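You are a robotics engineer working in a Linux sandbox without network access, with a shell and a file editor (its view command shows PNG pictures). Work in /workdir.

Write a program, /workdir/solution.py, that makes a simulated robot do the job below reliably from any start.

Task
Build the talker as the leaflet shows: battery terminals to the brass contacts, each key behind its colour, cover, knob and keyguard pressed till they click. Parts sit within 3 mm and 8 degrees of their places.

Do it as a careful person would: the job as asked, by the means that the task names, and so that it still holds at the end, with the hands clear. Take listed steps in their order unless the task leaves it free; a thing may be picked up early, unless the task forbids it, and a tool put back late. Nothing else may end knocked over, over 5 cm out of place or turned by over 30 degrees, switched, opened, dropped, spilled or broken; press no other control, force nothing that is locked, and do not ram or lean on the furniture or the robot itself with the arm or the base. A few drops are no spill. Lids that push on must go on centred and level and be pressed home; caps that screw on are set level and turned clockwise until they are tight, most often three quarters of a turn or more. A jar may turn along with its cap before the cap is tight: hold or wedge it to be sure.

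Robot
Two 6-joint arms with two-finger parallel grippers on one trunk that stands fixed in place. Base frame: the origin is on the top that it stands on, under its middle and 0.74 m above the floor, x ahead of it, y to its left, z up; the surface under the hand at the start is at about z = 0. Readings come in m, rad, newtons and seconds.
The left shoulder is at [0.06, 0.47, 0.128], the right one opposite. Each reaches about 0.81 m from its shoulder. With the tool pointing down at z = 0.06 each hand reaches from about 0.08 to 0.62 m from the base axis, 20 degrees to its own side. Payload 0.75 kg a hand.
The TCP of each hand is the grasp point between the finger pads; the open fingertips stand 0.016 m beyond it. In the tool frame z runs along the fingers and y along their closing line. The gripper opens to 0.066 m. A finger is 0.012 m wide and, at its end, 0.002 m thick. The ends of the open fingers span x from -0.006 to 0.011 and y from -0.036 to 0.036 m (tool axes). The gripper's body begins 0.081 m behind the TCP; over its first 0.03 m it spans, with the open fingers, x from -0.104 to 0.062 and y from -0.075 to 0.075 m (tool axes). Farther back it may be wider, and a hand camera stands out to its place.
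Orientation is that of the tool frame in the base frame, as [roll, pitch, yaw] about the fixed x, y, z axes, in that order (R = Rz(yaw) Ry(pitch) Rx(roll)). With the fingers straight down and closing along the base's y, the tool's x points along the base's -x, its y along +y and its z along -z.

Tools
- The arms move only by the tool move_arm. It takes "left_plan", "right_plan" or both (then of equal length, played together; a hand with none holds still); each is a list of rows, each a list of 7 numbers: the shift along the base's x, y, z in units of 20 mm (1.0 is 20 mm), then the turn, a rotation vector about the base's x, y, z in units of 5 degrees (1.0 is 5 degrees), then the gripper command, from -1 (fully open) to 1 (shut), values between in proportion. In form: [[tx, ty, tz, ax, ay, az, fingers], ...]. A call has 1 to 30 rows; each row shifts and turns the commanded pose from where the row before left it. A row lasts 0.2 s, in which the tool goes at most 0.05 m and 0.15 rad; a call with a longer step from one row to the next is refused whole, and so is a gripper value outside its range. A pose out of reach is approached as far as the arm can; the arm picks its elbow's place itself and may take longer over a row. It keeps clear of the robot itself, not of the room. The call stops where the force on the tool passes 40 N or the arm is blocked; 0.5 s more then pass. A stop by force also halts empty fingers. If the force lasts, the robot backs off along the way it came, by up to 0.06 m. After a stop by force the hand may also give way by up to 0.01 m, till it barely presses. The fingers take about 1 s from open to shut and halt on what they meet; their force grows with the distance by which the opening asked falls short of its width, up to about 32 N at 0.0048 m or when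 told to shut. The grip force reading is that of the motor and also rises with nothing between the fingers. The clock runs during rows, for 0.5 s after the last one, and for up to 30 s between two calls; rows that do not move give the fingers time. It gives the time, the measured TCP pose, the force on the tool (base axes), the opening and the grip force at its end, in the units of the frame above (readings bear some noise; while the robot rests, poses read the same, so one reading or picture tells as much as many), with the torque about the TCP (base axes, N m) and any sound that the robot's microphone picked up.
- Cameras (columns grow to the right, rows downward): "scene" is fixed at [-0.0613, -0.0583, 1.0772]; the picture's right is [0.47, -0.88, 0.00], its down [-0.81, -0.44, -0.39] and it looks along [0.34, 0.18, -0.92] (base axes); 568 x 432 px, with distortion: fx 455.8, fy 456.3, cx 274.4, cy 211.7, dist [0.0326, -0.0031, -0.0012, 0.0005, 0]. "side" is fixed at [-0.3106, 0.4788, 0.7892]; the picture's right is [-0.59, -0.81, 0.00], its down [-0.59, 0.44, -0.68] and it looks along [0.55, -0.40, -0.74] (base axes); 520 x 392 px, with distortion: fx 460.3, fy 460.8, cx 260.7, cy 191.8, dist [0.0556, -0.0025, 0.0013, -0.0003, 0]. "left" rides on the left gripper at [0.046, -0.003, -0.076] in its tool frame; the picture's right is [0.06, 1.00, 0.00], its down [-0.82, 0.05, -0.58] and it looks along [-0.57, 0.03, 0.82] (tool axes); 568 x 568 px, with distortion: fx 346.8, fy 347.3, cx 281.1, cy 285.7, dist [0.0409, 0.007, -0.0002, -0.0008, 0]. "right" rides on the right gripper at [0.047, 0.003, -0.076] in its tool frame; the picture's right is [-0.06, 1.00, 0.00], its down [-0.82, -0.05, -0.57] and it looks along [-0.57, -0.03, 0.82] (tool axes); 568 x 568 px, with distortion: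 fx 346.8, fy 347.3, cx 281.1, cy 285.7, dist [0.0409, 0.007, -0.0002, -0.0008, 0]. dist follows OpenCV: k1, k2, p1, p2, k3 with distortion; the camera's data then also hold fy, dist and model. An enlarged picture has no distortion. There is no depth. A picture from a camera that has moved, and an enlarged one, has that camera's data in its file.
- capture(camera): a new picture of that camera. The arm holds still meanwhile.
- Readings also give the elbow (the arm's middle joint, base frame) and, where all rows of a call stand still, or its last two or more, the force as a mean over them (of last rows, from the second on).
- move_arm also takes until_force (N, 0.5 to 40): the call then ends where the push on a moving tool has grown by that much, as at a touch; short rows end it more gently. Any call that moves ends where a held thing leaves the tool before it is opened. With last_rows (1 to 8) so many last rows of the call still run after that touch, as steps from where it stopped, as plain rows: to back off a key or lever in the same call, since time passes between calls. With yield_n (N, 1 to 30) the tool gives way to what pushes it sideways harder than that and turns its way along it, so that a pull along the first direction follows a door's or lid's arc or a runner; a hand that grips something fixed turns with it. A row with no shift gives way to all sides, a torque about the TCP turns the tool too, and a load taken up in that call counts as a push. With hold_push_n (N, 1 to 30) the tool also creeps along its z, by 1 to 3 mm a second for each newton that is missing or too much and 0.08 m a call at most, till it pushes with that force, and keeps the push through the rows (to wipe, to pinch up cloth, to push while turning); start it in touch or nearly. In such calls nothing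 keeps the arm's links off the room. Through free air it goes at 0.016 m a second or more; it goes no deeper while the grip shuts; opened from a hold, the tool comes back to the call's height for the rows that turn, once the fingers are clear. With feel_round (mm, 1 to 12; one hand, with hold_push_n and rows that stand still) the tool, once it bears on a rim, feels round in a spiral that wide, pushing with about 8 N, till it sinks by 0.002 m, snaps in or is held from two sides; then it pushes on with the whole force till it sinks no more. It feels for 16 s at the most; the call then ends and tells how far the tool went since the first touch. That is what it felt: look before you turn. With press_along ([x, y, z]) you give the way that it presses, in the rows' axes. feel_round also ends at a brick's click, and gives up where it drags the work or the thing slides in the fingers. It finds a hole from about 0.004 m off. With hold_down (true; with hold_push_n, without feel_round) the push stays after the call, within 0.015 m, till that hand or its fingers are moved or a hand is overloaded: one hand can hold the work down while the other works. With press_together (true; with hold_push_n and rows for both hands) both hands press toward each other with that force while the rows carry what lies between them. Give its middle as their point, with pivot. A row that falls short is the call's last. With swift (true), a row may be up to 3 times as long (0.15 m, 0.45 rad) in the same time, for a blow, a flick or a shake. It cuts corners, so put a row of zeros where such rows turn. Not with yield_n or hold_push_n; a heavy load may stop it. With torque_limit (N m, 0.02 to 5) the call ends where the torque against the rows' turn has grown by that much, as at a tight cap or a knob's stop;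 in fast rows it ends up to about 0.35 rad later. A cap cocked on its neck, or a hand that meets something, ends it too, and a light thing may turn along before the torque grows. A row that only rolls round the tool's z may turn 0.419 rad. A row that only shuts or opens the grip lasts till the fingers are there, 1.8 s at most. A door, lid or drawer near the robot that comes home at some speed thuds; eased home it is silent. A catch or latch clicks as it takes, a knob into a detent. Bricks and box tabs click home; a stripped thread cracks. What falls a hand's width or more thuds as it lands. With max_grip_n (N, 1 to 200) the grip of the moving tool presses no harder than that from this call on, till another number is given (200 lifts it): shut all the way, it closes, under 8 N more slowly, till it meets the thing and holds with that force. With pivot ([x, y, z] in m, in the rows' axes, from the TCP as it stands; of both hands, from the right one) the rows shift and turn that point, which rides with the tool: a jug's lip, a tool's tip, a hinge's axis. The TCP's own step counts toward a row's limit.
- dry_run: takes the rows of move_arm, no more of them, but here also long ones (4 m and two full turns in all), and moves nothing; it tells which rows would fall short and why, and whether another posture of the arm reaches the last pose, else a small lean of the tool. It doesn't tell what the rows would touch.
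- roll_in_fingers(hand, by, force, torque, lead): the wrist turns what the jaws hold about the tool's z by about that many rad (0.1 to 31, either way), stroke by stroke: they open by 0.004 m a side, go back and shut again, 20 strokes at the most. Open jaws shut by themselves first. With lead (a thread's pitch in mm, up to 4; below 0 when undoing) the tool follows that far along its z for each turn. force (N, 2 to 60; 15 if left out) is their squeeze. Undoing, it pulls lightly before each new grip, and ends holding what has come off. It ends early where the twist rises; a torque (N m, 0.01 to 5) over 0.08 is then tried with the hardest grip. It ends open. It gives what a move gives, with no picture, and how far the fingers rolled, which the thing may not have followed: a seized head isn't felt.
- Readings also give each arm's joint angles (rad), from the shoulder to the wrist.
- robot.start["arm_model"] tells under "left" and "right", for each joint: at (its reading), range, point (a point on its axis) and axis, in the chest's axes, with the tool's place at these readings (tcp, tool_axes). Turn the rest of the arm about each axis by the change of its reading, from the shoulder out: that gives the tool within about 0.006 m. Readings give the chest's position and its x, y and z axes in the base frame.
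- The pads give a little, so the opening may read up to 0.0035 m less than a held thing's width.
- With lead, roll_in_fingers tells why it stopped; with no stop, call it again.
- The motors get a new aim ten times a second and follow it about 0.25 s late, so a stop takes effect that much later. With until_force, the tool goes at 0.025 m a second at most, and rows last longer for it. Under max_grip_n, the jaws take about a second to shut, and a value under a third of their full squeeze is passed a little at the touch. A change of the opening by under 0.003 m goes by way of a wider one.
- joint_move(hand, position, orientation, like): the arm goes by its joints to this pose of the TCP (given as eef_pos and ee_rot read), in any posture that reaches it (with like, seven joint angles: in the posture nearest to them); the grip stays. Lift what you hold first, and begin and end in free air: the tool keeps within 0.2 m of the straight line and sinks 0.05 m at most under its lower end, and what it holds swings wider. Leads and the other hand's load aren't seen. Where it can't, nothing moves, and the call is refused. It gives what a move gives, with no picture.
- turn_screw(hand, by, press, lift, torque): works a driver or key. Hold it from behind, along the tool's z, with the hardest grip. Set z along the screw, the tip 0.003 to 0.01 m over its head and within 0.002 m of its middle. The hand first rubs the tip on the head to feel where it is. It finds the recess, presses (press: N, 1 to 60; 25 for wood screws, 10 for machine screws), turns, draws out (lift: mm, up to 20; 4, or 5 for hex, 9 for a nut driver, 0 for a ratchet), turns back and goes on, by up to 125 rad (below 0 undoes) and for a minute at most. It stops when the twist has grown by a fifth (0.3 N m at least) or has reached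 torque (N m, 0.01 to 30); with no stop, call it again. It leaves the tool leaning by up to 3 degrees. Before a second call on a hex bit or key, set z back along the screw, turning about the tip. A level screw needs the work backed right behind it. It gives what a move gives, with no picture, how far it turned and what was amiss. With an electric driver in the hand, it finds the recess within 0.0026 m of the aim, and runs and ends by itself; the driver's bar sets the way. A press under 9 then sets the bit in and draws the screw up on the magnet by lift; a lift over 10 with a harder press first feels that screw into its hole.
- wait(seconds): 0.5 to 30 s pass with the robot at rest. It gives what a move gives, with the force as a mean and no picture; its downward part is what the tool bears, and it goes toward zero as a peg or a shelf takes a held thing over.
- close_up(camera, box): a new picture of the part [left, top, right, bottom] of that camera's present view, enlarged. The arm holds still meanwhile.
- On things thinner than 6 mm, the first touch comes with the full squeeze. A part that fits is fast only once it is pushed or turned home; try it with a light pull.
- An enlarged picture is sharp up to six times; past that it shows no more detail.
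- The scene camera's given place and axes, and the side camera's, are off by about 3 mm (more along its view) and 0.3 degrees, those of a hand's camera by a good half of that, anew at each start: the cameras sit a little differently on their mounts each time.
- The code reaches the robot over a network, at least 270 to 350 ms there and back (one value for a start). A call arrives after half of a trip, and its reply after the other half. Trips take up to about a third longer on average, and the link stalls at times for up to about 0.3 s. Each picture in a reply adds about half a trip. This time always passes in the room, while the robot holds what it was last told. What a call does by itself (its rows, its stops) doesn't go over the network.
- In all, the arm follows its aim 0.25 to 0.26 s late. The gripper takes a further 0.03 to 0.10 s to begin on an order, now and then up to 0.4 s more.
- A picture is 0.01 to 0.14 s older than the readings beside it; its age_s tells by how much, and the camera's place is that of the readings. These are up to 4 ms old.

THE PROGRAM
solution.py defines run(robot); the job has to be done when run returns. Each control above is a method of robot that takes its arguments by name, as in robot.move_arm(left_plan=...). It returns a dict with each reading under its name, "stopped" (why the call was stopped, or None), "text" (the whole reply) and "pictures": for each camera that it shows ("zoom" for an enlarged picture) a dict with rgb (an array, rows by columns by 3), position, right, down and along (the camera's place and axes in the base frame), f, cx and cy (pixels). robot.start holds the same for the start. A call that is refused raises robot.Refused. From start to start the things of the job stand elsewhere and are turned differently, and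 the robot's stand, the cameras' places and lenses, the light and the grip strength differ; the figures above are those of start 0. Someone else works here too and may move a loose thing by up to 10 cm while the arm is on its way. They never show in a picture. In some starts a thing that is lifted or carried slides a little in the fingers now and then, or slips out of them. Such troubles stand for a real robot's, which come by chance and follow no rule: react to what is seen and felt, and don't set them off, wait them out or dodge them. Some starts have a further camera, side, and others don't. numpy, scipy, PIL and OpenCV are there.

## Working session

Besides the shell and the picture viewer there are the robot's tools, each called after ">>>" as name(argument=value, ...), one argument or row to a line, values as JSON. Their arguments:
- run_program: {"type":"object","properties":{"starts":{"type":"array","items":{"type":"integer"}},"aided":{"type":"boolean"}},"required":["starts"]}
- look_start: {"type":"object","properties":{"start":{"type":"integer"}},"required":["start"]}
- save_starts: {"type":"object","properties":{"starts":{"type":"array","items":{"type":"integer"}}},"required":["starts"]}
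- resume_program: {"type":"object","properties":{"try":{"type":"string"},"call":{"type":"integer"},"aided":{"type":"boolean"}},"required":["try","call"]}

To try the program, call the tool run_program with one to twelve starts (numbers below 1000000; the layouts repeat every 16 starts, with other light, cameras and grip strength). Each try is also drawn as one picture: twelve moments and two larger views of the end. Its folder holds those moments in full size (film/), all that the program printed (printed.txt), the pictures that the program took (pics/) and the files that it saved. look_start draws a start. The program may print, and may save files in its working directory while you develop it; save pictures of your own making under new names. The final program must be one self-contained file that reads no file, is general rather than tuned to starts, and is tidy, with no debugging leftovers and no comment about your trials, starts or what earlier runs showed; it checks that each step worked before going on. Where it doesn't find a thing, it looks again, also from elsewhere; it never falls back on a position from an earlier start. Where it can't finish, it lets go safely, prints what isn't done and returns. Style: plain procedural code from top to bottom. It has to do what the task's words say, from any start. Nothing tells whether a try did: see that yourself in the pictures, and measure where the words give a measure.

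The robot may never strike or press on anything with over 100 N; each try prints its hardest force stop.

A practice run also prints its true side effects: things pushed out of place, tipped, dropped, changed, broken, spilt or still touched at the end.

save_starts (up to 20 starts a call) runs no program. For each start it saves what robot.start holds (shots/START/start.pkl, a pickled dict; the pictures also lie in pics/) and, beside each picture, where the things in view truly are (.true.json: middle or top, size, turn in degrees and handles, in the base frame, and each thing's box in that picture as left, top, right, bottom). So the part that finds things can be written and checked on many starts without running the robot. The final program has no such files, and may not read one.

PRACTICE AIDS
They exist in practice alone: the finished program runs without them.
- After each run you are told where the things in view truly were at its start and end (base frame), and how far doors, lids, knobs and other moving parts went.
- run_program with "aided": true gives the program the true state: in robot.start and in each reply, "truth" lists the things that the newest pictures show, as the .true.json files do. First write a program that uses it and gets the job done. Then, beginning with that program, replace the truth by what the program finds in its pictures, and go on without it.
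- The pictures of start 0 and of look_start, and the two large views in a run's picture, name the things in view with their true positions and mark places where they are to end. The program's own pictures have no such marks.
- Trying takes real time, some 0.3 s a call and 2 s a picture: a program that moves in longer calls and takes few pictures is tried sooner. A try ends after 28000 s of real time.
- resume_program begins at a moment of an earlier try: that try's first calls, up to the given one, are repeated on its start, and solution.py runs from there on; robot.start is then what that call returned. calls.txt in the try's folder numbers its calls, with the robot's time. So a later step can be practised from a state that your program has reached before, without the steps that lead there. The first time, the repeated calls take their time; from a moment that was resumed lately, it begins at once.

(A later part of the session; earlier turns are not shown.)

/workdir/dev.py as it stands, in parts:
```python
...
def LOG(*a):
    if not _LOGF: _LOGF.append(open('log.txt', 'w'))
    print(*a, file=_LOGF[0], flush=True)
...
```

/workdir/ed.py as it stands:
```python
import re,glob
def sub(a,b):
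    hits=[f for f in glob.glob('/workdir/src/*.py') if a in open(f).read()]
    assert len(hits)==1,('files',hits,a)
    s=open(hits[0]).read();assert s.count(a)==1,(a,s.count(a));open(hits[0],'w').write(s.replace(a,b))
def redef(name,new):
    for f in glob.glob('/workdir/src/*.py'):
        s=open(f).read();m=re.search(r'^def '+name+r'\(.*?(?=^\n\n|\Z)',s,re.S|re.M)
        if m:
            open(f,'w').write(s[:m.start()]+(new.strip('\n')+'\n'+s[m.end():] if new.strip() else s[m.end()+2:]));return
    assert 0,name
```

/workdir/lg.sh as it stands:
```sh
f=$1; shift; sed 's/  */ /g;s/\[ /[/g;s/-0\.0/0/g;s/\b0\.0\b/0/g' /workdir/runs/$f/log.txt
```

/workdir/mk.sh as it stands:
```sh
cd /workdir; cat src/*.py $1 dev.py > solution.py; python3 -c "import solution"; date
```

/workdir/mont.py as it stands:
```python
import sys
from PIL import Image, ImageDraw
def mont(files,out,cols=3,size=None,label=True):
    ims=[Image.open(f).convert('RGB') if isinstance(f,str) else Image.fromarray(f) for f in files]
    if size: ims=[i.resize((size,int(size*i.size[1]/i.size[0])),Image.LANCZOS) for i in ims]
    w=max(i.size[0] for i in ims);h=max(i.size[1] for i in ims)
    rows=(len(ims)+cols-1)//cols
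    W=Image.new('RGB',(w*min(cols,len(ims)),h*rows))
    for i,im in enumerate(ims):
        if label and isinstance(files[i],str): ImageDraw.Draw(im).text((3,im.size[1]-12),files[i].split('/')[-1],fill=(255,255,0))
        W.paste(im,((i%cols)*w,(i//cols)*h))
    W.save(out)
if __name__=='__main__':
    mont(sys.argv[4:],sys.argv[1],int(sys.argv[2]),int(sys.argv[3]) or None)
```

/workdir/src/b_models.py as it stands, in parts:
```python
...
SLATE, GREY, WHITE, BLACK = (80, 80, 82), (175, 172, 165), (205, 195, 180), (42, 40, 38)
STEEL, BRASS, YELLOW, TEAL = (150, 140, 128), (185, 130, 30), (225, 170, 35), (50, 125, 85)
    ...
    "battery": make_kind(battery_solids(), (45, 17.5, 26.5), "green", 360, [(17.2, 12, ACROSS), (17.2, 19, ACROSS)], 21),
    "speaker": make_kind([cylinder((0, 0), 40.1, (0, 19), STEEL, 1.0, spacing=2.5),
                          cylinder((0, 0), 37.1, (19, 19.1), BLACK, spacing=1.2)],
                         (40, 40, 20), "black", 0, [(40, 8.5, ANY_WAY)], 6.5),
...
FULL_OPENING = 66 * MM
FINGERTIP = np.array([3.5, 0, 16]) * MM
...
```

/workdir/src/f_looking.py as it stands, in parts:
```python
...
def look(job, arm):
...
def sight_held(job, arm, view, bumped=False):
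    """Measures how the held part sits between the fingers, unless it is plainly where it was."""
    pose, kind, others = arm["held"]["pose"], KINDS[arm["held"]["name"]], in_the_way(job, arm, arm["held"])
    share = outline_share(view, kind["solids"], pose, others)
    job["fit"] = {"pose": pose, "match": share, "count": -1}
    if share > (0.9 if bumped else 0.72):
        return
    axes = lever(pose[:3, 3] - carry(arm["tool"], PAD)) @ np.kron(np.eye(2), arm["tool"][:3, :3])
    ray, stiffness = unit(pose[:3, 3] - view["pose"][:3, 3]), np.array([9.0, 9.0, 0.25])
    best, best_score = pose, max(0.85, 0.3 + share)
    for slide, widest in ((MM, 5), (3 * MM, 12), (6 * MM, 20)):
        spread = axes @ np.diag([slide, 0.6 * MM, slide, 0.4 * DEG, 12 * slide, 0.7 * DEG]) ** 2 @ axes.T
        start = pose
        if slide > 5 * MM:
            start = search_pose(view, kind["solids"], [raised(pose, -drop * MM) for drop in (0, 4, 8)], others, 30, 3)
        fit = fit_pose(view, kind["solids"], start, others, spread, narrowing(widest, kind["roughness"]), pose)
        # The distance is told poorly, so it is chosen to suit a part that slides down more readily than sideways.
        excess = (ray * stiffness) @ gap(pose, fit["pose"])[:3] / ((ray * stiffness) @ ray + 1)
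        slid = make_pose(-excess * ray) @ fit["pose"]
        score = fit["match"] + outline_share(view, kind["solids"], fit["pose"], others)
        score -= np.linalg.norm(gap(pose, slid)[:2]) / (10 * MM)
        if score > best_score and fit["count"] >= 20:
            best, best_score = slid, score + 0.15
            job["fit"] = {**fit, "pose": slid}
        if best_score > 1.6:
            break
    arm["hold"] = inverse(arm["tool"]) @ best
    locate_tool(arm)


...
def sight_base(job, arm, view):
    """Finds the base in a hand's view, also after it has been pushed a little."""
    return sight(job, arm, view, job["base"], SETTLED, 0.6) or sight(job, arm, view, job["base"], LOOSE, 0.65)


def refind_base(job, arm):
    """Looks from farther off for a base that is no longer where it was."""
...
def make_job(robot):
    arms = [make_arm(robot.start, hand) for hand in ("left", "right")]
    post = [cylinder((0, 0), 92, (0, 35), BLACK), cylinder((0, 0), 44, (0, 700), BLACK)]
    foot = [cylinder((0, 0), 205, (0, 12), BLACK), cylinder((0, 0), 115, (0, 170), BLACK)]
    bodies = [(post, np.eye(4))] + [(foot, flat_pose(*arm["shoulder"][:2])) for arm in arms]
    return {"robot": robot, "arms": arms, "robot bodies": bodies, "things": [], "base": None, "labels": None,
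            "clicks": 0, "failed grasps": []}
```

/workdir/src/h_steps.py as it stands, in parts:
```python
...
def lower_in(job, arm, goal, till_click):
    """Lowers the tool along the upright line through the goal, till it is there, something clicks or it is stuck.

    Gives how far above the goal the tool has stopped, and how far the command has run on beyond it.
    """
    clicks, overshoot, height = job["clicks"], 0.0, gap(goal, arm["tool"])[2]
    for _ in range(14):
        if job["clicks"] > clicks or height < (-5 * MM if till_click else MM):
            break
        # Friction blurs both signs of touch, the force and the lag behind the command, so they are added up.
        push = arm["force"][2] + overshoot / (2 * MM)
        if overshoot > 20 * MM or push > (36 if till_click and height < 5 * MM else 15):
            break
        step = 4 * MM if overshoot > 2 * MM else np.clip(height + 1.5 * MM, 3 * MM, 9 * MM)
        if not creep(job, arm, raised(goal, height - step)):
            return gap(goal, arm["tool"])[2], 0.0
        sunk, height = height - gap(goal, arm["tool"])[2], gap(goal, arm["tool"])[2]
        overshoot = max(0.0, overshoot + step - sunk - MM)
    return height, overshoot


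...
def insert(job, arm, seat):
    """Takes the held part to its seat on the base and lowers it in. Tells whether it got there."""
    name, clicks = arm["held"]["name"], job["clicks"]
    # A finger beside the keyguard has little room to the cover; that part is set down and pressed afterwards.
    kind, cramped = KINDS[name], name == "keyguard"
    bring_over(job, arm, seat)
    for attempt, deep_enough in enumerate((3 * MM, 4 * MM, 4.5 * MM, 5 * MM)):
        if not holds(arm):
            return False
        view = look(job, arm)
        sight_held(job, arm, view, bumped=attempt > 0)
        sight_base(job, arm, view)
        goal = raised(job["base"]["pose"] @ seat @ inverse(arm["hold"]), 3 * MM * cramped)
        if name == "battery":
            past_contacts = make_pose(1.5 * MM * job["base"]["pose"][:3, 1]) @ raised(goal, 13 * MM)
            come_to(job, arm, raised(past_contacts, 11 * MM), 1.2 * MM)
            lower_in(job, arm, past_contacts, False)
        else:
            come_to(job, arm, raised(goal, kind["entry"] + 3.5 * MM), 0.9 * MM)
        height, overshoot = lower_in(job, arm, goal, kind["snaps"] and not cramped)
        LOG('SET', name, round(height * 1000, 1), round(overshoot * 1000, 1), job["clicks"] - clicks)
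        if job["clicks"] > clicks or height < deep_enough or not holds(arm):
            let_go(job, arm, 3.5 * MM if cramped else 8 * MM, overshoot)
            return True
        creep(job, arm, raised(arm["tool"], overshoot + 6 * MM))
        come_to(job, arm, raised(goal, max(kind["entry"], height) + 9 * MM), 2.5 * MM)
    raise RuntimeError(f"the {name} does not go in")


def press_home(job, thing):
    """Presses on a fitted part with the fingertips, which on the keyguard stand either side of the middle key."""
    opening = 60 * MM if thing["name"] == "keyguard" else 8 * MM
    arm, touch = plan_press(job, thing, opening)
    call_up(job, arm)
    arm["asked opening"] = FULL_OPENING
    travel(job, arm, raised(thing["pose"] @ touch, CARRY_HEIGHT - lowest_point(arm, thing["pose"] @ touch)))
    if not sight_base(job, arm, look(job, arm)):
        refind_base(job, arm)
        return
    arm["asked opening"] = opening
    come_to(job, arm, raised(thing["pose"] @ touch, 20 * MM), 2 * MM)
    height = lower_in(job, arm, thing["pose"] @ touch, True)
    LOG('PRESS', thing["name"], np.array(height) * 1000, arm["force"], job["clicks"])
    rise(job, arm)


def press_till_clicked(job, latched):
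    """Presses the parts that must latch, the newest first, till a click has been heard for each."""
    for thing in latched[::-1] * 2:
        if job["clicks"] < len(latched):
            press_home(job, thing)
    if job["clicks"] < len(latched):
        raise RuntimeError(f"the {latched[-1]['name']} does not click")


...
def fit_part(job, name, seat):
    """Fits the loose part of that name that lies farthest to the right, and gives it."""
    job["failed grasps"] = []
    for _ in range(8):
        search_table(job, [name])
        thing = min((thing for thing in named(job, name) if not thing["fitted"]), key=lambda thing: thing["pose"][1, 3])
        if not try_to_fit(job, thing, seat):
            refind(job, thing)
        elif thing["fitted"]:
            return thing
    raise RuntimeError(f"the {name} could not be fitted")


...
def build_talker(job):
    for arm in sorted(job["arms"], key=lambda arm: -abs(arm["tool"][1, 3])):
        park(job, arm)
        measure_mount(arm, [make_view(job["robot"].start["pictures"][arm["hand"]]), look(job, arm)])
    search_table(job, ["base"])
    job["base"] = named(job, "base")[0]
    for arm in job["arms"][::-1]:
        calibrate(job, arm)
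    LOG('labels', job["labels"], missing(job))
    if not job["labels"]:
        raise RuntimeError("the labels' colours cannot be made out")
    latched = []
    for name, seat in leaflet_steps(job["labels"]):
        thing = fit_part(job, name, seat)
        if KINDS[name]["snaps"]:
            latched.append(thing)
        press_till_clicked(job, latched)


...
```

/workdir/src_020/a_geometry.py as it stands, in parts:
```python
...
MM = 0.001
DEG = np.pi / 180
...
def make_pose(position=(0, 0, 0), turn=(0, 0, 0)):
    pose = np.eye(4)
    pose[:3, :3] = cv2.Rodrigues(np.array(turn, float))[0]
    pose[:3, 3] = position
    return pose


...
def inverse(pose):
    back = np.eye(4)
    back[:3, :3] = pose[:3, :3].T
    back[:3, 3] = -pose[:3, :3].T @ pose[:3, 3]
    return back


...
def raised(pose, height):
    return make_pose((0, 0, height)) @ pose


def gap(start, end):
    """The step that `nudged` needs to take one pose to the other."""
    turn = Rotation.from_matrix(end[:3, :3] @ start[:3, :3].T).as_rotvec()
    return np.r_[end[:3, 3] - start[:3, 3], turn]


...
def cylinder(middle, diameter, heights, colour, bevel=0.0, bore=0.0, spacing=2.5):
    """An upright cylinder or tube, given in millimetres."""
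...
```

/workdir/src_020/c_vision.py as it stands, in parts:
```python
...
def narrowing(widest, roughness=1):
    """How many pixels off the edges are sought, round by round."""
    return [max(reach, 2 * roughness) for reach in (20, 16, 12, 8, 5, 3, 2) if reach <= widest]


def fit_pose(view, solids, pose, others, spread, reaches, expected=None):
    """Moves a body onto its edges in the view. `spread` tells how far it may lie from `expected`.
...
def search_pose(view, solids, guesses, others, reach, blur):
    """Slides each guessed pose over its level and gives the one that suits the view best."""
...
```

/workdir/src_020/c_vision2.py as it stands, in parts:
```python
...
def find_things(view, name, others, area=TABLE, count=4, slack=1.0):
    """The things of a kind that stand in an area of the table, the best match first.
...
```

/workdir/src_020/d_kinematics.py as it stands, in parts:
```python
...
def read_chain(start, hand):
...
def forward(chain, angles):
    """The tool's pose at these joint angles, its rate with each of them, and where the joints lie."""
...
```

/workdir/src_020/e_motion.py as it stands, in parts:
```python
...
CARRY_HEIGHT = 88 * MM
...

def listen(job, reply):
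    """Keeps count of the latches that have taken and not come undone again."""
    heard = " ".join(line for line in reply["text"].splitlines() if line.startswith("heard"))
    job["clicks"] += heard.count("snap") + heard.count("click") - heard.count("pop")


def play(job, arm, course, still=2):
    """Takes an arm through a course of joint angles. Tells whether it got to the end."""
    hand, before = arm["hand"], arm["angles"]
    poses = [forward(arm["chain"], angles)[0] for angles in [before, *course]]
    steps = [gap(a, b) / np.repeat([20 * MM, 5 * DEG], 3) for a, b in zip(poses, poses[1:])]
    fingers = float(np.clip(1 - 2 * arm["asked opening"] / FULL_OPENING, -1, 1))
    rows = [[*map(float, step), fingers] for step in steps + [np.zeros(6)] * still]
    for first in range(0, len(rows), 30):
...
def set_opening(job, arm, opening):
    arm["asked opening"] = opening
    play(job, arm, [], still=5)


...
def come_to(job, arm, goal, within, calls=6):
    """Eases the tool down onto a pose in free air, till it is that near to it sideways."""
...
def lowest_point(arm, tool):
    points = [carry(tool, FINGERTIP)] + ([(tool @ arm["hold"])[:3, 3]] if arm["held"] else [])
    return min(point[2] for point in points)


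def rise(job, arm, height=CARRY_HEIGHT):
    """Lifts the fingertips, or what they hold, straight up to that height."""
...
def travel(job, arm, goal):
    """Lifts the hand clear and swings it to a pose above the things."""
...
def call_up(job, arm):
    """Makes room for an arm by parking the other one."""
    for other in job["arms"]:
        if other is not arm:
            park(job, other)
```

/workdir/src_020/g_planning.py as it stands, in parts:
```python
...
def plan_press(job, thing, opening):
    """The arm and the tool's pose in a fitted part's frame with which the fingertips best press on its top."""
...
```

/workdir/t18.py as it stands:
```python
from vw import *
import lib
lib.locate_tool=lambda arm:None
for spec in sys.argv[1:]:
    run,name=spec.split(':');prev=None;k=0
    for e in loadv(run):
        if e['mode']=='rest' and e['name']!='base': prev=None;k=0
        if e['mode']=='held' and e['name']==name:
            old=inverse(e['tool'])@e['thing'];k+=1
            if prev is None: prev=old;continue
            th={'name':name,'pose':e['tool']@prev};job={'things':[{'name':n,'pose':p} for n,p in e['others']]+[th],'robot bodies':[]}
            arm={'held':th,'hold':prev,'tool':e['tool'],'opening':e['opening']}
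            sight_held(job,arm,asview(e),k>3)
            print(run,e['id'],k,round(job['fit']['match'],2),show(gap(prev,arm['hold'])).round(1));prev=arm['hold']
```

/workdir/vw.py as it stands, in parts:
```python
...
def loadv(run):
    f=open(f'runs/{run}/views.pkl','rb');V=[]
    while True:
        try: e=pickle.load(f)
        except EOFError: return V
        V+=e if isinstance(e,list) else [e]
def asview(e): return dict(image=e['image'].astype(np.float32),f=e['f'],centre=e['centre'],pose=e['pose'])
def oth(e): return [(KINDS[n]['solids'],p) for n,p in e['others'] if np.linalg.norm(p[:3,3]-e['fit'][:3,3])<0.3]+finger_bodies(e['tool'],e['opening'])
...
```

```bash
cd /workdir && python3 - <<'E'
from ed import *
sub('''cylinder((0, 0), 40.1, (0, 19), STEEL, 1.0, spacing=2.5),
                          cylinder((0, 0), 37.1, (19, 19.1), BLACK, spacing=1.2)]''','''cylinder((0, 0), 40.0, (0, 19.3), STEEL, 0.3, spacing=2),
                          cylinder((0, 0), 37.0, (19.6, 19.7), BLACK, 0.01, spacing=1.2)]''')
sub('''    best, best_score = pose, max(0.85, 0.3 + share)
    for slide, widest in ((MM, 5), (3 * MM, 12), (6 * MM, 20)):
        spread = axes @ np.diag([slide, 0.6 * MM, slide, 0.4 * DEG, 12 * slide, 0.7 * DEG]) ** 2 @ axes.T
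        start = pose
        if slide > 5 * MM:
            start = search_pose(view, kind["solids"], [raised(pose, -drop * MM) for drop in (0, 4, 8)], others, 30, 3)
        fit = fit_pose(view, kind["solids"], start, others, spread, narrowing(widest, kind["roughness"]), pose)
''','''    best, best_score, pivot = pose, max(0.85, 0.3 + share), arm["tool"] @ make_pose(FINGERTIP)
    tipping = [(2 * MM, 8, angle) for angle in (-6, 6, -12, 12)] if bumped else []
    for slide, widest, angle in [(MM, 5, 0), (3 * MM, 12, 0), *tipping, (6 * MM, 20, 0)]:
        spread = axes @ np.diag([slide, 0.6 * MM, slide, 0.4 * DEG, 12 * slide, 0.7 * DEG]) ** 2 @ axes.T
        start = guess = pivot @ make_pose(turn=(0, angle * DEG, 0)) @ inverse(pivot) @ pose
        if slide > 5 * MM:
            start = search_pose(view, kind["solids"], [raised(pose, -drop * MM) for drop in (0, 4, 8)], others, 30, 3)
        fit = fit_pose(view, kind["solids"], start, others, spread, narrowing(widest, kind["roughness"]), guess)
''')
sub('''        if best_score > 1.6:''','''        if best_score > 1.75:''')
redef('listen','''
def listen(job, reply):
    """Notes that the part being fitted has clicked, or that no latch is sure any more as one has popped open."""
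    heard = reply.get("heard") or ""
    if "snap" in heard or "click" in heard:
        job["latched"][job["fitting"]] = True
    if "pop" in heard:
        job["latched"] = dict.fromkeys(job["latched"], False)


def has_clicked(job):
    return job["latched"].get(job["fitting"], False)
''')
sub('''"clicks": 0, "failed grasps": []}''','''"fitting": None, "latched": {}, "failed grasps": []}''')
sub('''    clicks, overshoot, height = job["clicks"], 0.0, gap(goal, arm["tool"])[2]
    for _ in range(14):
        if job["clicks"] > clicks or height < (-5 * MM if till_click else MM):''','''    overshoot, height = 0.0, gap(goal, arm["tool"])[2]
    for _ in range(14):
        if (has_clicked(job) or height < -5 * MM) if till_click else height < MM:''')
sub('''    name, clicks = arm["held"]["name"], job["clicks"]
''','''    name = arm["held"]["name"]
''')
sub('''round(overshoot * 1000, 1), job["clicks"] - clicks)
        if job["clicks"] > clicks or height''','''round(overshoot * 1000, 1), int(has_clicked(job)))
        if (kind["snaps"] and has_clicked(job)) or height''')
sub('''3 * MM * cramped)''','''3.5 * MM * cramped)''')
redef('press_home','''
def press_home(job, thing):
    """Presses on a fitted part with the fingertips, which on the keyguard stand either side of the middle key."""
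    name = job["fitting"] = thing["name"]
    opening = 60 * MM if name == "keyguard" else 8 * MM
    arm, touch = plan_press(job, thing, opening)
    call_up(job, arm)
    arm["asked opening"] = FULL_OPENING
    over = raised(touch, CARRY_HEIGHT - lowest_point(arm, thing["pose"] @ touch))
    travel(job, arm, thing["pose"] @ over)
    if not sight_base(job, arm, look(job, arm)):
        refind_base(job, arm)
        travel(job, arm, thing["pose"] @ over)
    set_opening(job, arm, opening)
    come_to(job, arm, raised(thing["pose"] @ touch, 20 * MM), 2 * MM)
    height, overshoot = lower_in(job, arm, thing["pose"] @ touch, True)
    # A part that has clicked before and now stands firm at its depth has stayed latched.
    if name in job["latched"] and abs(height) < 4 * MM and overshoot > 8 * MM:
        job["latched"][name] = True
    LOG('PRESS', name, np.array([height, overshoot]) * 1000, arm["force"], list(job["latched"].values()))
    rise(job, arm)
''')
redef('press_till_clicked','''
def press_till_clicked(job, parts):
    """Presses each of these parts that is not surely latched."""
    for thing in parts * 3:
        if not job["latched"].get(thing["name"]):
            press_home(job, thing)
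    for thing in parts:
        if not job["latched"].get(thing["name"]):
            raise RuntimeError(f"the {thing['name']} does not click")
''')
sub('''    job["failed grasps"] = []
''','''    job["fitting"], job["failed grasps"] = name, []
''')
sub('''    latched = []
''','''    latching = []
''')
sub('''            latched.append(thing)
        press_till_clicked(job, latched)''','''            latching.append(thing)
        press_till_clicked(job, latching)''')
E
grep -n '"clicks"' src/*.py dev.py; python3 t18.py 021_start1111:speaker 020_start202:speaker | grep -v "\[0. 0. 0. 0. 0. 0.\]"; ls t*.py; sed -n 1,30p t8.py; ls shots | tr '\n' ' '
```

```text
021_start1111 71 2 0.96 [-0.1  0.1  0.9  0.1  1.8 -0. ]
021_start1111 80 4 0.78 [-0.5 -0.1 -0.7  0.  -0.6 -0. ]
021_start1111 85 5 0.8 [-1.1  0.  -0.6  0.  -7.2  0. ]
021_start1111 90 6 0.81 [-0.6  0.   1.3  0.  -0.4 -0. ]
021_start1111 119 2 0.95 [-0.1 -0.   0.8  0.1 -0.4 -0.1]
021_start1111 129 4 0.91 [-0.4  0.  -0.6  0.1 -0.7 -0. ]
021_start1111 139 5 0.92 [-0.2 -0.   0.3  0.1 -0.4 -0. ]
020_start202 84 2 0.96 [-0.4 -0.1 -0.1 -0.2  0.8  0.1]
020_start202 95 4 0.97 [-0.6  0.  -0.8  0.1 -9.1 -0. ]
020_start202 102 5 0.82 [-0.7  0.   0.6 -0.  -0.4  0. ]
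020_start202 110 6 0.74 [-0.5  0.1  1.1 -0.  -0.3  0. ]
020_start202 139 2 0.97 [-0.4 -0.1 -0.2 -0.2  0.6  0.1]
020_start202 142 3 0.98 [-0.2  0.   0.4 -0.   0.1  0. ]
020_start202 151 4 0.77 [-0.2  0.3 -0.1  0.1 -0.8 -0. ]
020_start202 169 6 0.88 [-0.1 -0.1  0.2  0.1 -0.6 -0. ]
t1.py
t10.py
t11.py
t12.py
t13.py
t14.py
t15.py
t16.py
t17.py
t18.py
t19.py
t2.py
t3.py
t4.py
t5.py
t6.py
t7.py
t8.py
t9.py
from lib import *
st=pickle.load(open('shots/0/start.pkl','rb'))
arm=make_arm(st,'left');ch=arm['chain']
print(ch['range'],arm['length'],arm['wrist'],arm['shoulder'])
for e in np.arange(0,1.3,0.1):
    P=forward(ch,np.array([0,0.5,e,0,1.4,0]))[2];print(round(e,1),round(np.linalg.norm(P[4]-P[1])*1000,1),end=' | ')
0 1 10 11 1111 12 13 14 15 2 3 4 5 6 7 8 9 
```

```bash
cd /workdir && python3 - <<'E'
from ed import *
sub('''    best, best_score, pivot = pose, max(0.85, 0.3 + share), arm["tool"] @ make_pose(FINGERTIP)
    tipping = [(2 * MM, 8, angle) for angle in (-6, 6, -12, 12)] if bumped else []
    for slide, widest, angle in [(MM, 5, 0), (3 * MM, 12, 0), *tipping, (6 * MM, 20, 0)]:
''','''    best, best_score = pose, max(0.85, 0.3 + share)
    for slide, widest in ((MM, 5), (3 * MM, 12), (6 * MM, 20)):
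''')
sub('''        start = guess = pivot @ make_pose(turn=(0, angle * DEG, 0)) @ inverse(pivot) @ pose
''','''        start = pose
''')
sub('''narrowing(widest, kind["roughness"]), guess)''','''narrowing(widest, kind["roughness"]), pose)''')
sub('''    for attempt, deep_enough in enumerate((3 * MM, 4 * MM, 4.5 * MM, 5 * MM)):''','''    # Further attempts are aimed a little off along the camera's line of sight, where the view tells least.
    for shift, deep_enough in np.array([(0, 3), (1, 4), (2, 4.5), (-1, 5)]) * MM:''')
sub('''bumped=attempt > 0)''','''bumped=shift != 0)''')
sub('''@ seat @ inverse(arm["hold"]), 3.5 * MM * cramped)''','''@ seat @ inverse(arm["hold"]) @ make_pose((shift, 0, 0)), 3.5 * MM * cramped)''')
E
cat > t20.py <<'E'
from vw import *
R=[]
for run in sorted(glob.glob('runs/019_*')+glob.glob('runs/02[01]_*')):
    e=[e for e in loadv(run[5:]) if e['name']=='speaker' and e['ok']][0];v=asview(e);p=e['thing'][:2,3]
    f=find_things(v,'speaker',oth(e),np.array([p-.05,p+.05]),1,1.5)
    R.append([f[0]['match'],f[0]['colour']] if f else [0,0])
print(np.min(R,0),np.mean(R,0))
E
python3 t20.py; bash mk.sh
```

```text
[0.77 0.74] [0.88 0.92]
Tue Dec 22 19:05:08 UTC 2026
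```

>>> run_program(
  starts=[1111,202,2000,2001,2011,2012],
)

```text
start 1111: the program ran to its end; ended at 826 s after 351 calls; force stops 0; side effects: none; picture: runs/024_start1111/film.png
truly, at the start (base frame, m): block battery middle [0.118, 0.119, 0.013], turned -104.0 degrees; small speaker middle [0.517, 0.33, 0.01], turned -179.0 degrees; key switch middle [0.263, -0.135, 0.013], turned -40.0 degrees; blue key middle [0.179, -0.251, 0.013], turned -118.0 degrees; key switch middle [0.171, 0.104, 0.013], turned 128.0 degrees; green key middle [0.28, -0.365, 0.013], turned -95.0 degrees; key switch middle [0.433, 0.052, 0.013], turned -164.0 degrees; red key middle [0.196, -0.166, 0.013], turned 90.0 degrees; speaker cover middle [0.413, 0.321, 0.017], turned -88.0 degrees; volume knob middle [0.19, 0.302, 0.01], turned -82.0 degrees; keyguard middle [0.378, -0.287, 0.014], turned -77.0 degrees; talker base middle [0.317, 0.02, 0.028], turned -90.0 degrees; leaflet middle [0.579, 0.014, 0.133], turned -86.0 degrees
truly, at the end (base frame, m): block battery middle [0.358, 0.079, 0.023], turned -90.0 degrees; small speaker middle [0.358, 0.003, 0.02], turned -146.0 degrees; key switch middle [0.292, -0.048, 0.023], turned 0.0 degrees; blue key middle [0.293, 0.087, 0.041], turned -13.0 degrees; key switch middle [0.292, 0.088, 0.023], turned 90.0 degrees; green key middle [0.293, 0.02, 0.041], turned 100.0 degrees; key switch middle [0.293, 0.02, 0.023], turned -180.0 degrees; red key middle [0.292, -0.049, 0.041], turned 75.0 degrees; speaker cover middle [0.358, 0.02, 0.027], turned -90.0 degrees; volume knob middle [0.359, -0.054, 0.054], turned 113.0 degrees; keyguard middle [0.345, 0.009, 0.055], turned -87.0 degrees
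The talker is not finished: no hand can take the keyguard to its place. Not fitted: keyguard.

start 202: the program ran to its end; ended at 822 s after 356 calls; force stops 0; side effects: none; picture: runs/024_start202/film.png
truly, at the start (base frame, m): block battery middle [0.227, 0.253, 0.013], turned -92.0 degrees; small speaker middle [0.449, 0.471, 0.01], turned 162.0 degrees; key switch middle [0.188, -0.019, 0.013], turned -155.0 degrees; blue key middle [0.207, -0.238, 0.013], turned -96.0 degrees; key switch middle [0.092, 0.336, 0.013], turned -3.0 degrees; green key middle [0.209, -0.422, 0.013], turned 12.0 degrees; key switch middle [0.312, 0.403, 0.013], turned -103.0 degrees; red key middle [0.302, -0.145, 0.013], turned -74.0 degrees; speaker cover middle [0.484, 0.245, 0.017], turned -153.0 degrees; volume knob middle [0.17, 0.299, 0.01], turned -126.0 degrees; keyguard middle [0.384, -0.222, 0.014], turned -91.0 degrees; leaflet middle [0.599, -0.083, 0.133], turned -86.0 degrees
truly, at the end (base frame, m): block battery middle [0.358, 0.077, 0.023], turned -90.0 degrees; small speaker middle [0.359, 0.002, 0.02], turned 116.0 degrees; key switch middle [0.292, -0.049, 0.023], turned -180.0 degrees; blue key middle [0.292, 0.087, 0.041], turned -171.0 degrees; key switch middle [0.293, 0.019, 0.023], turned 90.0 degrees; green key middle [0.293, 0.019, 0.041], turned -168.0 degrees; key switch middle [0.292, 0.087, 0.023], turned 180.0 degrees; red key middle [0.292, -0.049, 0.041], turned -88.0 degrees; speaker cover middle [0.359, 0.019, 0.027], turned -90.0 degrees; volume knob middle [0.359, -0.055, 0.054], turned 25.0 degrees; keyguard middle [0.293, 0.019, 0.024], turned -90.0 degrees
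The talker is built.

start 2000: the program ran to its end; ended at 885 s after 383 calls; force stops 0; side effects: none; picture: runs/024_start2000/film.png
truly, at the start (base frame, m): block battery middle [0.297, 0.178, 0.013], turned -71.0 degrees; small speaker middle [0.295, 0.305, 0.01], turned 171.0 degrees; key switch middle [0.591, 0.237, 0.013], turned -97.0 degrees; blue key middle [0.157, -0.242, 0.013], turned -92.0 degrees; key switch middle [0.178, -0.052, 0.013], turned 155.0 degrees; green key middle [0.183, -0.341, 0.013], turned -103.0 degrees; key switch middle [0.095, 0.35, 0.013], turned 150.0 degrees; red key middle [0.2, -0.144, 0.013], turned -109.0 degrees; speaker cover middle [0.398, 0.265, 0.017], turned -90.0 degrees; volume knob middle [0.198, 0.336, 0.01], turned 6.0 degrees; keyguard middle [0.364, -0.265, 0.014], turned -92.0 degrees; talker base middle [0.317, 0.02, 0.028], turned -90.0 degrees; leaflet middle [0.583, -0.085, 0.133], turned -79.0 degrees
truly, at the end (base frame, m): block battery middle [0.362, 0.077, 0.023], turned -90.0 degrees; small speaker middle [0.362, 0.0, 0.02], turned 156.0 degrees; key switch middle [0.296, 0.019, 0.023], turned -90.0 degrees; blue key middle [0.296, 0.087, 0.041], turned 148.0 degrees; key switch middle [0.296, -0.049, 0.023], turned -180.0 degrees; green key middle [0.296, 0.019, 0.041], turned 63.0 degrees; key switch middle [0.295, 0.086, 0.023], turned -179.0 degrees; red key middle [0.296, -0.049, 0.041], turned -128.0 degrees; speaker cover middle [0.362, 0.019, 0.027], turned -90.0 degrees; volume knob middle [0.362, -0.055, 0.054], turned 156.0 degrees; keyguard middle [0.296, 0.018, 0.024], turned -90.0 degrees
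The talker is built.

start 2001: the program ran to its end; ended at 902 s after 384 calls; force stops 0; side effects: none; picture: runs/024_start2001/film.png
truly, at the start (base frame, m): block battery middle [0.1, 0.12, 0.013], turned -128.0 degrees; small speaker middle [0.107, -0.109, 0.01], turned -98.0 degrees; key switch middle [0.161, 0.213, 0.013], turned -137.0 degrees; blue key middle [0.121, -0.242, 0.013], turned 148.0 degrees; key switch middle [0.419, -0.035, 0.013], turned 55.0 degrees; green key middle [0.192, -0.409, 0.013], turned -68.0 degrees; key switch middle [0.239, 0.22, 0.013], turned -17.0 degrees; red key middle [0.202, -0.212, 0.013], turned -108.0 degrees; speaker cover middle [0.437, 0.247, 0.017], turned -62.0 degrees; volume knob middle [0.293, 0.315, 0.01], turned -167.0 degrees; keyguard middle [0.369, -0.274, 0.014], turned -91.0 degrees; talker base middle [0.267, -0.03, 0.028], turned -90.0 degrees; leaflet middle [0.556, -0.096, 0.133], turned -88.0 degrees
truly, at the end (base frame, m): block battery middle [0.31, 0.029, 0.023], turned -90.0 degrees; small speaker middle [0.31, -0.048, 0.02], turned -112.0 degrees; key switch middle [0.244, -0.029, 0.023], turned 180.0 degrees; blue key middle [0.245, 0.038, 0.041], turned -92.0 degrees; key switch middle [0.244, -0.097, 0.023], turned 90.0 degrees; green key middle [0.244, -0.03, 0.041], turned -52.0 degrees; key switch middle [0.244, 0.039, 0.023], turned -90.0 degrees; red key middle [0.244, -0.098, 0.041], turned -124.0 degrees; speaker cover middle [0.31, -0.029, 0.027], turned -90.0 degrees; volume knob middle [0.31, -0.103, 0.054], turned -47.0 degrees; keyguard middle [0.244, -0.029, 0.024], turned -90.0 degrees
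The talker is built.

start 2011: the program ran to its end; ended at 804 s after 359 calls; force stops 0; side effects: none; picture: runs/024_start2011/film.png
truly, at the start (base frame, m): block battery middle [0.065, 0.081, 0.013], turned -55.0 degrees; small speaker middle [0.219, 0.192, 0.01], turned -120.0 degrees; key switch middle [0.113, 0.203, 0.013], turned 142.0 degrees; blue key middle [0.13, -0.25, 0.013], turned -95.0 degrees; key switch middle [0.333, -0.066, 0.013], turned 85.0 degrees; green key middle [0.122, -0.319, 0.013], turned -11.0 degrees; key switch middle [0.227, 0.287, 0.013], turned -87.0 degrees; red key middle [0.076, -0.177, 0.013], turned -122.0 degrees; speaker cover middle [0.319, 0.296, 0.017], turned -99.0 degrees; volume knob middle [0.164, 0.305, 0.01], turned 145.0 degrees; keyguard middle [0.301, -0.253, 0.014], turned 108.0 degrees; talker base middle [0.217, 0.02, 0.028], turned -90.0 degrees; leaflet middle [0.499, 0.022, 0.133], turned -87.0 degrees
truly, at the end (base frame, m): block battery middle [0.259, 0.078, 0.023], turned -90.0 degrees; small speaker middle [0.259, 0.002, 0.02], turned -137.0 degrees; key switch middle [0.113, 0.203, 0.013], turned 142.0 degrees; blue key middle [0.13, -0.25, 0.013], turned -95.0 degrees; key switch middle [0.333, -0.066, 0.013], turned 85.0 degrees; green key middle [0.122, -0.319, 0.013], turned -11.0 degrees; key switch middle [0.227, 0.287, 0.013], turned -87.0 degrees; red key middle [0.076, -0.177, 0.013], turned -122.0 degrees; speaker cover middle [0.259, 0.02, 0.027], turned -90.0 degrees; volume knob middle [0.259, -0.054, 0.054], turned -20.0 degrees; keyguard middle [0.301, -0.253, 0.014], turned 108.0 degrees
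The talker is not finished: the switch could not be fitted. Not fitted: blue key, green key, red key, keyguard, switch.

start 2012: the program ran to its end; ended at 818 s after 355 calls; force stops 0; side effects: none; picture: runs/024_start2012/film.png
truly, at the start (base frame, m): block battery middle [0.287, 0.251, 0.013], turned -10.0 degrees; small speaker middle [0.138, 0.257, 0.01], turned -44.0 degrees; key switch middle [0.194, -0.022, 0.013], turned -166.0 degrees; blue key middle [0.152, -0.191, 0.013], turned -106.0 degrees; key switch middle [0.165, 0.124, 0.013], turned -100.0 degrees; green key middle [0.212, -0.459, 0.013], turned -109.0 degrees; key switch middle [0.274, 0.452, 0.013], turned 125.0 degrees; red key middle [0.247, -0.164, 0.013], turned -177.0 degrees; speaker cover middle [0.42, 0.311, 0.017], turned -93.0 degrees; volume knob middle [0.237, 0.295, 0.01], turned 4.0 degrees; keyguard middle [0.338, -0.242, 0.014], turned -92.0 degrees; talker base middle [0.317, 0.02, 0.028], turned -90.0 degrees; leaflet middle [0.624, 0.027, 0.133], turned -90.0 degrees
truly, at the end (base frame, m): block battery middle [0.359, 0.078, 0.023], turned -90.0 degrees; small speaker middle [0.359, 0.002, 0.02], turned -135.0 degrees; key switch middle [0.293, -0.048, 0.023], turned 180.0 degrees; blue key middle [0.293, 0.088, 0.041], turned -121.0 degrees; key switch middle [0.293, 0.02, 0.023], turned -90.0 degrees; green key middle [0.293, 0.02, 0.041], turned 85.0 degrees; key switch middle [0.293, 0.088, 0.023], turned 0.0 degrees; red key middle [0.293, -0.048, 0.041], turned 168.0 degrees; speaker cover middle [0.359, 0.02, 0.027], turned -90.0 degrees; volume knob middle [0.359, -0.054, 0.054], turned -175.0 degrees; keyguard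 middle [0.293, 0.02, 0.024], turned -90.0 degrees
The talker is built.
```

```bash
cd /workdir && python3 sm.py 024 | cut -c1-330; bash lg.sh 024_start1111 | awk '/^PLAN keyguard/{p=1} p' | cut -c1-135 | tail -14
```

```text
== 024_start1111
PLAN speaker 1.7 left 10 40.0 | !! 66 move_arm stopped in row 8 (left hand): the held thing left the tool; the commanded pose is now the measured one [] | REFIND 68 speaker [522.5 330.4 86.9] | FOUND 70 [([521.5, 333.4])]
PLAN green key 0.69 right 10 39.6 | sight 256 green key False m 0.00 n 0  | REFIND 256 green key [282.3 -364.3 0.0] | FOUND 259 [([228.3, -445.9])]
PLAN keyguard 0.69 right 10 58.0 | !! 321 move_arm stopped in row 22 (right hand): the held thing left the tool; the commanded pose is now the measured one | REFIND 321 keyguard [346.4 15.5 77.8] | FOUND 350 [([642.9, -292.8])] | END 1016 317 MB 106
  plain:  bat spe cov kno swi swi swi blu gre red | END 1016 317 MB 106
== 024_start2000
labels ['blue', 'green', 'red'] ['battery'] | BAND 739 0.92 0.0
PLAN keyguard 0.53 right 10 58.0 | SET 0 4.2 0 | sight 365 base False m 0.58 n 79  | sight 365 base False m 0.50 n 71  | REFIND BASE 365 [311.5 24.9] | REFIND BASE 367 [314.5 23.2] | OK[0.1 -0.1 0.8 0 0.0 0.1] | !! 379 snap | PRESS keyguard [-0.2 0.9] [1.1 -2.0 4.8] [True, True, True] | END 1104 317 MB 102
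  plain: bat spe cov kno swi swi(8.1,3.0) swi blu gre red | END 1104 317 MB 102
== 024_start2001
PLAN keyguard 0.09 right 0 58.0 | !! 330 snap | SET -2.8 0.7 1 | !! 332 pop | OK[-0.3 -0.5 0.3 -0.2 0.1 -0.1] | REFIND BASE 337 [264.9 -32.2] | REFIND BASE 339 [264.4 -31.6] | PRESS cover [0.1 20.6] [-7.1 -14.3 31.7] [True, False, False] | PRESS knob [0.8 18.8] [-15.8 -17.2 28.7] [True, True, False] | !! 380 snap | PRESS keyguar
  plain:  bat spe cov kno swi swi swi(4.0,-0.6) blu gre red | END 1098 317 MB 90
== 024_start2011
labels ['blue', 'green', 'red'] ['switch', 'knob', 'battery'] | BAND 721 0.92 0.0
PLAN cover 0.11 left 0 58.0 | sight 109 cover False m 0.02 n 4  | REFIND 109 cover [318.2 293.5 0.0] | FOUND 111 [([365.3, 329.1])]
PLAN switch 3.95 right 20 9.00 | sight 165 switch False m 0.00 n 0  | REFIND 165 switch [50.8 -82.6 0.0] | FOUND 188 [([332.7, -67.6]), ([226.9, 284.7]), ([50.9, -82.6])]
PLAN switch 4.27 right 20 22.0 | sight 191 switch False m 0.06 n 9  | REFIND 191 switch [50.9 -82.6 0.0] | !! 192 move_arm stopped in row 27 (right hand): the arm was blocked (upper arm on something outside); the commanded pose | !! 194 ['the right upper arm leant on something, up to 17 N', 'hardest press of base, trunk or arm s
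PLAN switch 4.47 right 20 9.00 | !! 213 ['hardest press of base, trunk or arm so far: 43 N'] | sight 214 switch False m 0.00 n 0  | REFIND 214 switch [50.8 -82.6 0.0] | !! 215 ['hardest press of base, trunk or arm so far: 43 N'] | !! 216 move_arm stopped in row 3 (right hand): the arm was blocked (upper arm on something outside)
PLAN switch 5.03 right 20 9.00 | !! 237 ['hardest press of base, trunk or arm so far: 43 N'] | !! 238 ['hardest press of base, trunk or arm so far: 43 N'] | sight 239 switch False m 0.07 n 9  | REFIND 239 switch [51.0 -82.8 0.0] | !! 240 move_arm stopped in row 13 (right hand): the arm was blocked (upper arm on something outside
PLAN switch 6.8 right 30 9.00 | !! 261 ['hardest press of base, trunk or arm so far: 47 N'] | !! 262 ['hardest press of base, trunk or arm so far: 47 N'] | sight 263 switch False m 0.03 n 3  | REFIND 263 switch [50.8 -82.6 0.0] | !! 264 move_arm stopped in row 30 (right hand): the arm was blocked (upper arm on something outside)
PLAN switch 7.13 right 20 22.0 | !! 286 ['hardest press of base, trunk or arm so far: 47 N'] | !! 287 ['hardest press of base, trunk or arm so far: 47 N'] | sight 288 switch False m 0.00 n 0  | REFIND 288 switch [51.0 -82.8 0.0] | !! 289 ['hardest press of base, trunk or arm so far: 47 N'] | !! 291 ['hardest press of base, trunk
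PLAN switch 8.61 right 30 9.00 | !! 310 ['hardest press of base, trunk or arm so far: 47 N'] | !! 311 ['hardest press of base, trunk or arm so far: 47 N'] | sight 312 switch False m 0.21 n 24  | REFIND 312 switch [50.8 -82.6 0.0] | !! 313 ['hardest press of base, trunk or arm so far: 47 N'] | !! 314 move_arm stopped in row 18 (r
PLAN switch 8.61 right 10 9.00 | !! 335 ['hardest press of base, trunk or arm so far: 47 N'] | !! 336 ['hardest press of base, trunk or arm so far: 47 N'] | sight 337 switch False m 0.00 n 0  | REFIND 337 switch [50.8 -82.6 0.0] | !! 338 ['hardest press of base, trunk or arm so far: 47 N'] | !! 339 move_arm stopped in row 7 (rig
  plain: bat spe cov kno | END 1013 317 MB 184
== 024_start2012
  plain:  bat spe(3.9,1.5) cov kno swi swi swi blu gre(6.6,6.3,-0.8) red key | END 1003 317 MB 81
== 024_start202
labels ['blue', 'green', 'red'] ['battery'] | BAND 717 0.94 0.01
PLAN battery 0.72 left 0 17.2 | sight 50 battery False m 0.00 n 0  | REFIND 50 battery [228.2 255.2 0.0] | FOUND 53 [([179.0, 234.3])] | BAND 721 0.94 0.01
  plain: bat spe cov kno swi swi swi blu gre red key | END 987 317 MB 91
 creep 319 dz 88.0 z 121.9 miss [0.4 0.9 3.9 0.4 -0.5 -0.1] F [0 -0.1 -7.1]
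 held 320 keyguard True m 0.81 n -1 [0 0 0 0 0 0] open 57.3
 !! 321 move_arm stopped in row 22 (right hand): the held thing left the tool; the commanded pose is now the measured one []
 travel 321 right [342.3 22.8 125.9] miss [-3.7 4.0 10.3 2.1 0.7 -0.2] q [1.0 0.7 0.9 0.1 1.4 -0.6] t 915
REFIND 321 keyguard [346.4 15.5 77.8]
 travel 323 right [300.2 -490.1 278.0] miss [0.3 0.8 -16.6 0.9 1.9 -0.3] q [-0.1 -0.4 1.7 0 1.8 -0.1] t 924
 travel 324 left [307.2 83.6 232.8] miss [0.8 1.8 12.8 -1.1 -0.2 -0.1] q [1.0 0.2 1.3 0 1.5 0] t 929
 travel 326 left [300.2 489.9 278.0] miss [3.4 3.1 -5.7 0 1.0 0.1] q [-0.1 -0.4 1.8 0 1.7 -0.1] t 942
 travel 345 left [280.6 128.0 232.8] miss [1.6 2.3 10.1 -0.8 -0.4 -0.3] q [1.0 0.1 1.5 0 1.4 0] t 982
 travel 347 left [109.9 197.9 232.8] miss [-1.3 -0.5 -3.9 0.9 0.1 -0.2] q [1.4 -0.4 1.9 0 1.4 0] t 996
 travel 349 left [112.5 353.6 232.8] miss [0.7 -2.2 -5.0 1.2 0.3 0] q [1.2 -0.9 2.2 0 1.6 0] t 1004
FOUND 350 [array([642.9, -292.8])]
 travel 351 left [300.2 489.9 278.0] miss [-3.5 0.3 5.3 0.2 -1.3 0.5] q [-0.1 -0.4 1.8 0 1.7 -0.1] t 1016
END 1016 317 MB 106
```

```bash
cd /workdir && bash lg.sh 024_start2011 | grep -A1 "arm was blocked" | grep travel | cut -c1-140 | head -4; python3 - <<'E'
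from lib import *
st=pickle.load(open('shots/11/start.pkl','rb'))
ch={h:read_chain(st,h) for h in('left','right')}
M=pickle.load(open('runs/024_start2011/moves.pkl','rb'))
for m in M:
    if m['n'] in(164,190,192,216,240,264): P=forward(ch['right'],m['after']);print(m['n'],m['after'],'elbow',P[2][2]*1000,'wrist',P[2][4]*1000,'goal',m['course'][-1][:3])
A={'left':[],'right':[]}
for f in glob.glob('runs/01[89]*/moves.pkl')+glob.glob('runs/02[01]*/moves.pkl'):
    for m in pickle.load(open(f,'rb')): A[m['hand']].append(np.r_[m['after'][:2],forward(ch[m['hand']],m['after'])[2][2]*1000])
for h in A: print(h,np.min(A[h],0),np.max(A[h],0))
ims=[np.array(Image.open(f).convert('RGB')) for f in sorted(glob.glob('runs/024_start2011/film/*'))]
print(len(ims),ims[0].shape,sorted(os.listdir('runs/024_start2011/film'))[5:9],[f for f in sorted(os.listdir('runs/024_start2011/pics')) if f[:3] in('165','191','193','000')])
E
```

```text
 travel 192 right [59.2 -254.8 211.2] miss [1.9 -4.5 2.0 1.3 1.9 -2.8] q [1.6 -0.8 2.3 0 1.1 -0.1] t 588
 travel 216 right [59.2 -254.8 211.2] miss [-0.9 -6.7 6.0 1.0 -4.7 9.4] q [1.6 -0.8 2.4 0 1.1 0.2] t 646
 travel 240 right [59.3 -255.0 211.2] miss [0.4 -7.1 4.9 0.7 -0.3 1.4] q [1.6 -0.8 2.4 0 1.1 0] t 708
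 travel 264 right [59.2 -254.8 211.2] miss [-1.4 -7.6 8.4 0.3 7.8 -10.4] q [1.6 -0.8 2.4 -0.1 1.1 -0.2] t 775
164 [1.38 0.07 1.99 0.36 1.01 1.78] elbow [  75.41 -392.54  423.45] wrist [ 126.81 -131.53  284.68] goal [1.36 0.08 2.  ]
190 [ 1.34  0.19  1.79  0.37  1.23 -1.88] elbow [  86.63 -357.15  411.  ] wrist [149.44 -89.31 291.22] goal [1.35 0.19 1.78]
192 [ 1.59 -0.79  2.35 -0.01  1.1  -0.05] elbow [  63.83 -640.55  381.82] wrist [  57.33 -340.6   385.64] goal [ 1.57 -0.85  2.37]
216 [ 1.57 -0.78  2.36  0.01  1.08  0.16] elbow [  59.43 -639.79  382.36] wrist [  60.68 -339.75  380.87] goal [ 1.57 -0.85  2.36]
240 [ 1.58 -0.79  2.36 -0.    1.08  0.02] elbow [  62.12 -640.12  382.13] wrist [  58.62 -340.09  381.73] goal [ 1.56 -0.85  2.36]
264 [ 1.61 -0.79  2.37 -0.05  1.06 -0.18] elbow [  67.21 -640.78  381.6 ] wrist [  54.8  -341.01  377.31] goal [ 1.56 -0.85  2.35]
left [ -0.16  -0.82 -43.66 225.66 255.65] [  1.85   0.94 265.86 641.87 433.92]
right [  -0.27   -0.82  -36.65 -632.53  292.02] [   1.53    0.81  230.09 -225.04  433.82]
12 (400, 640, 3) ['05_222s.png', '06_265s.png', '07_332s.png', '08_415s.png'] ['000_left.json', '000_left.png', '000_right.json', '000_right.png', '000_scene.json', '000_scene.png', '000_side.json', '000_side.png']
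```

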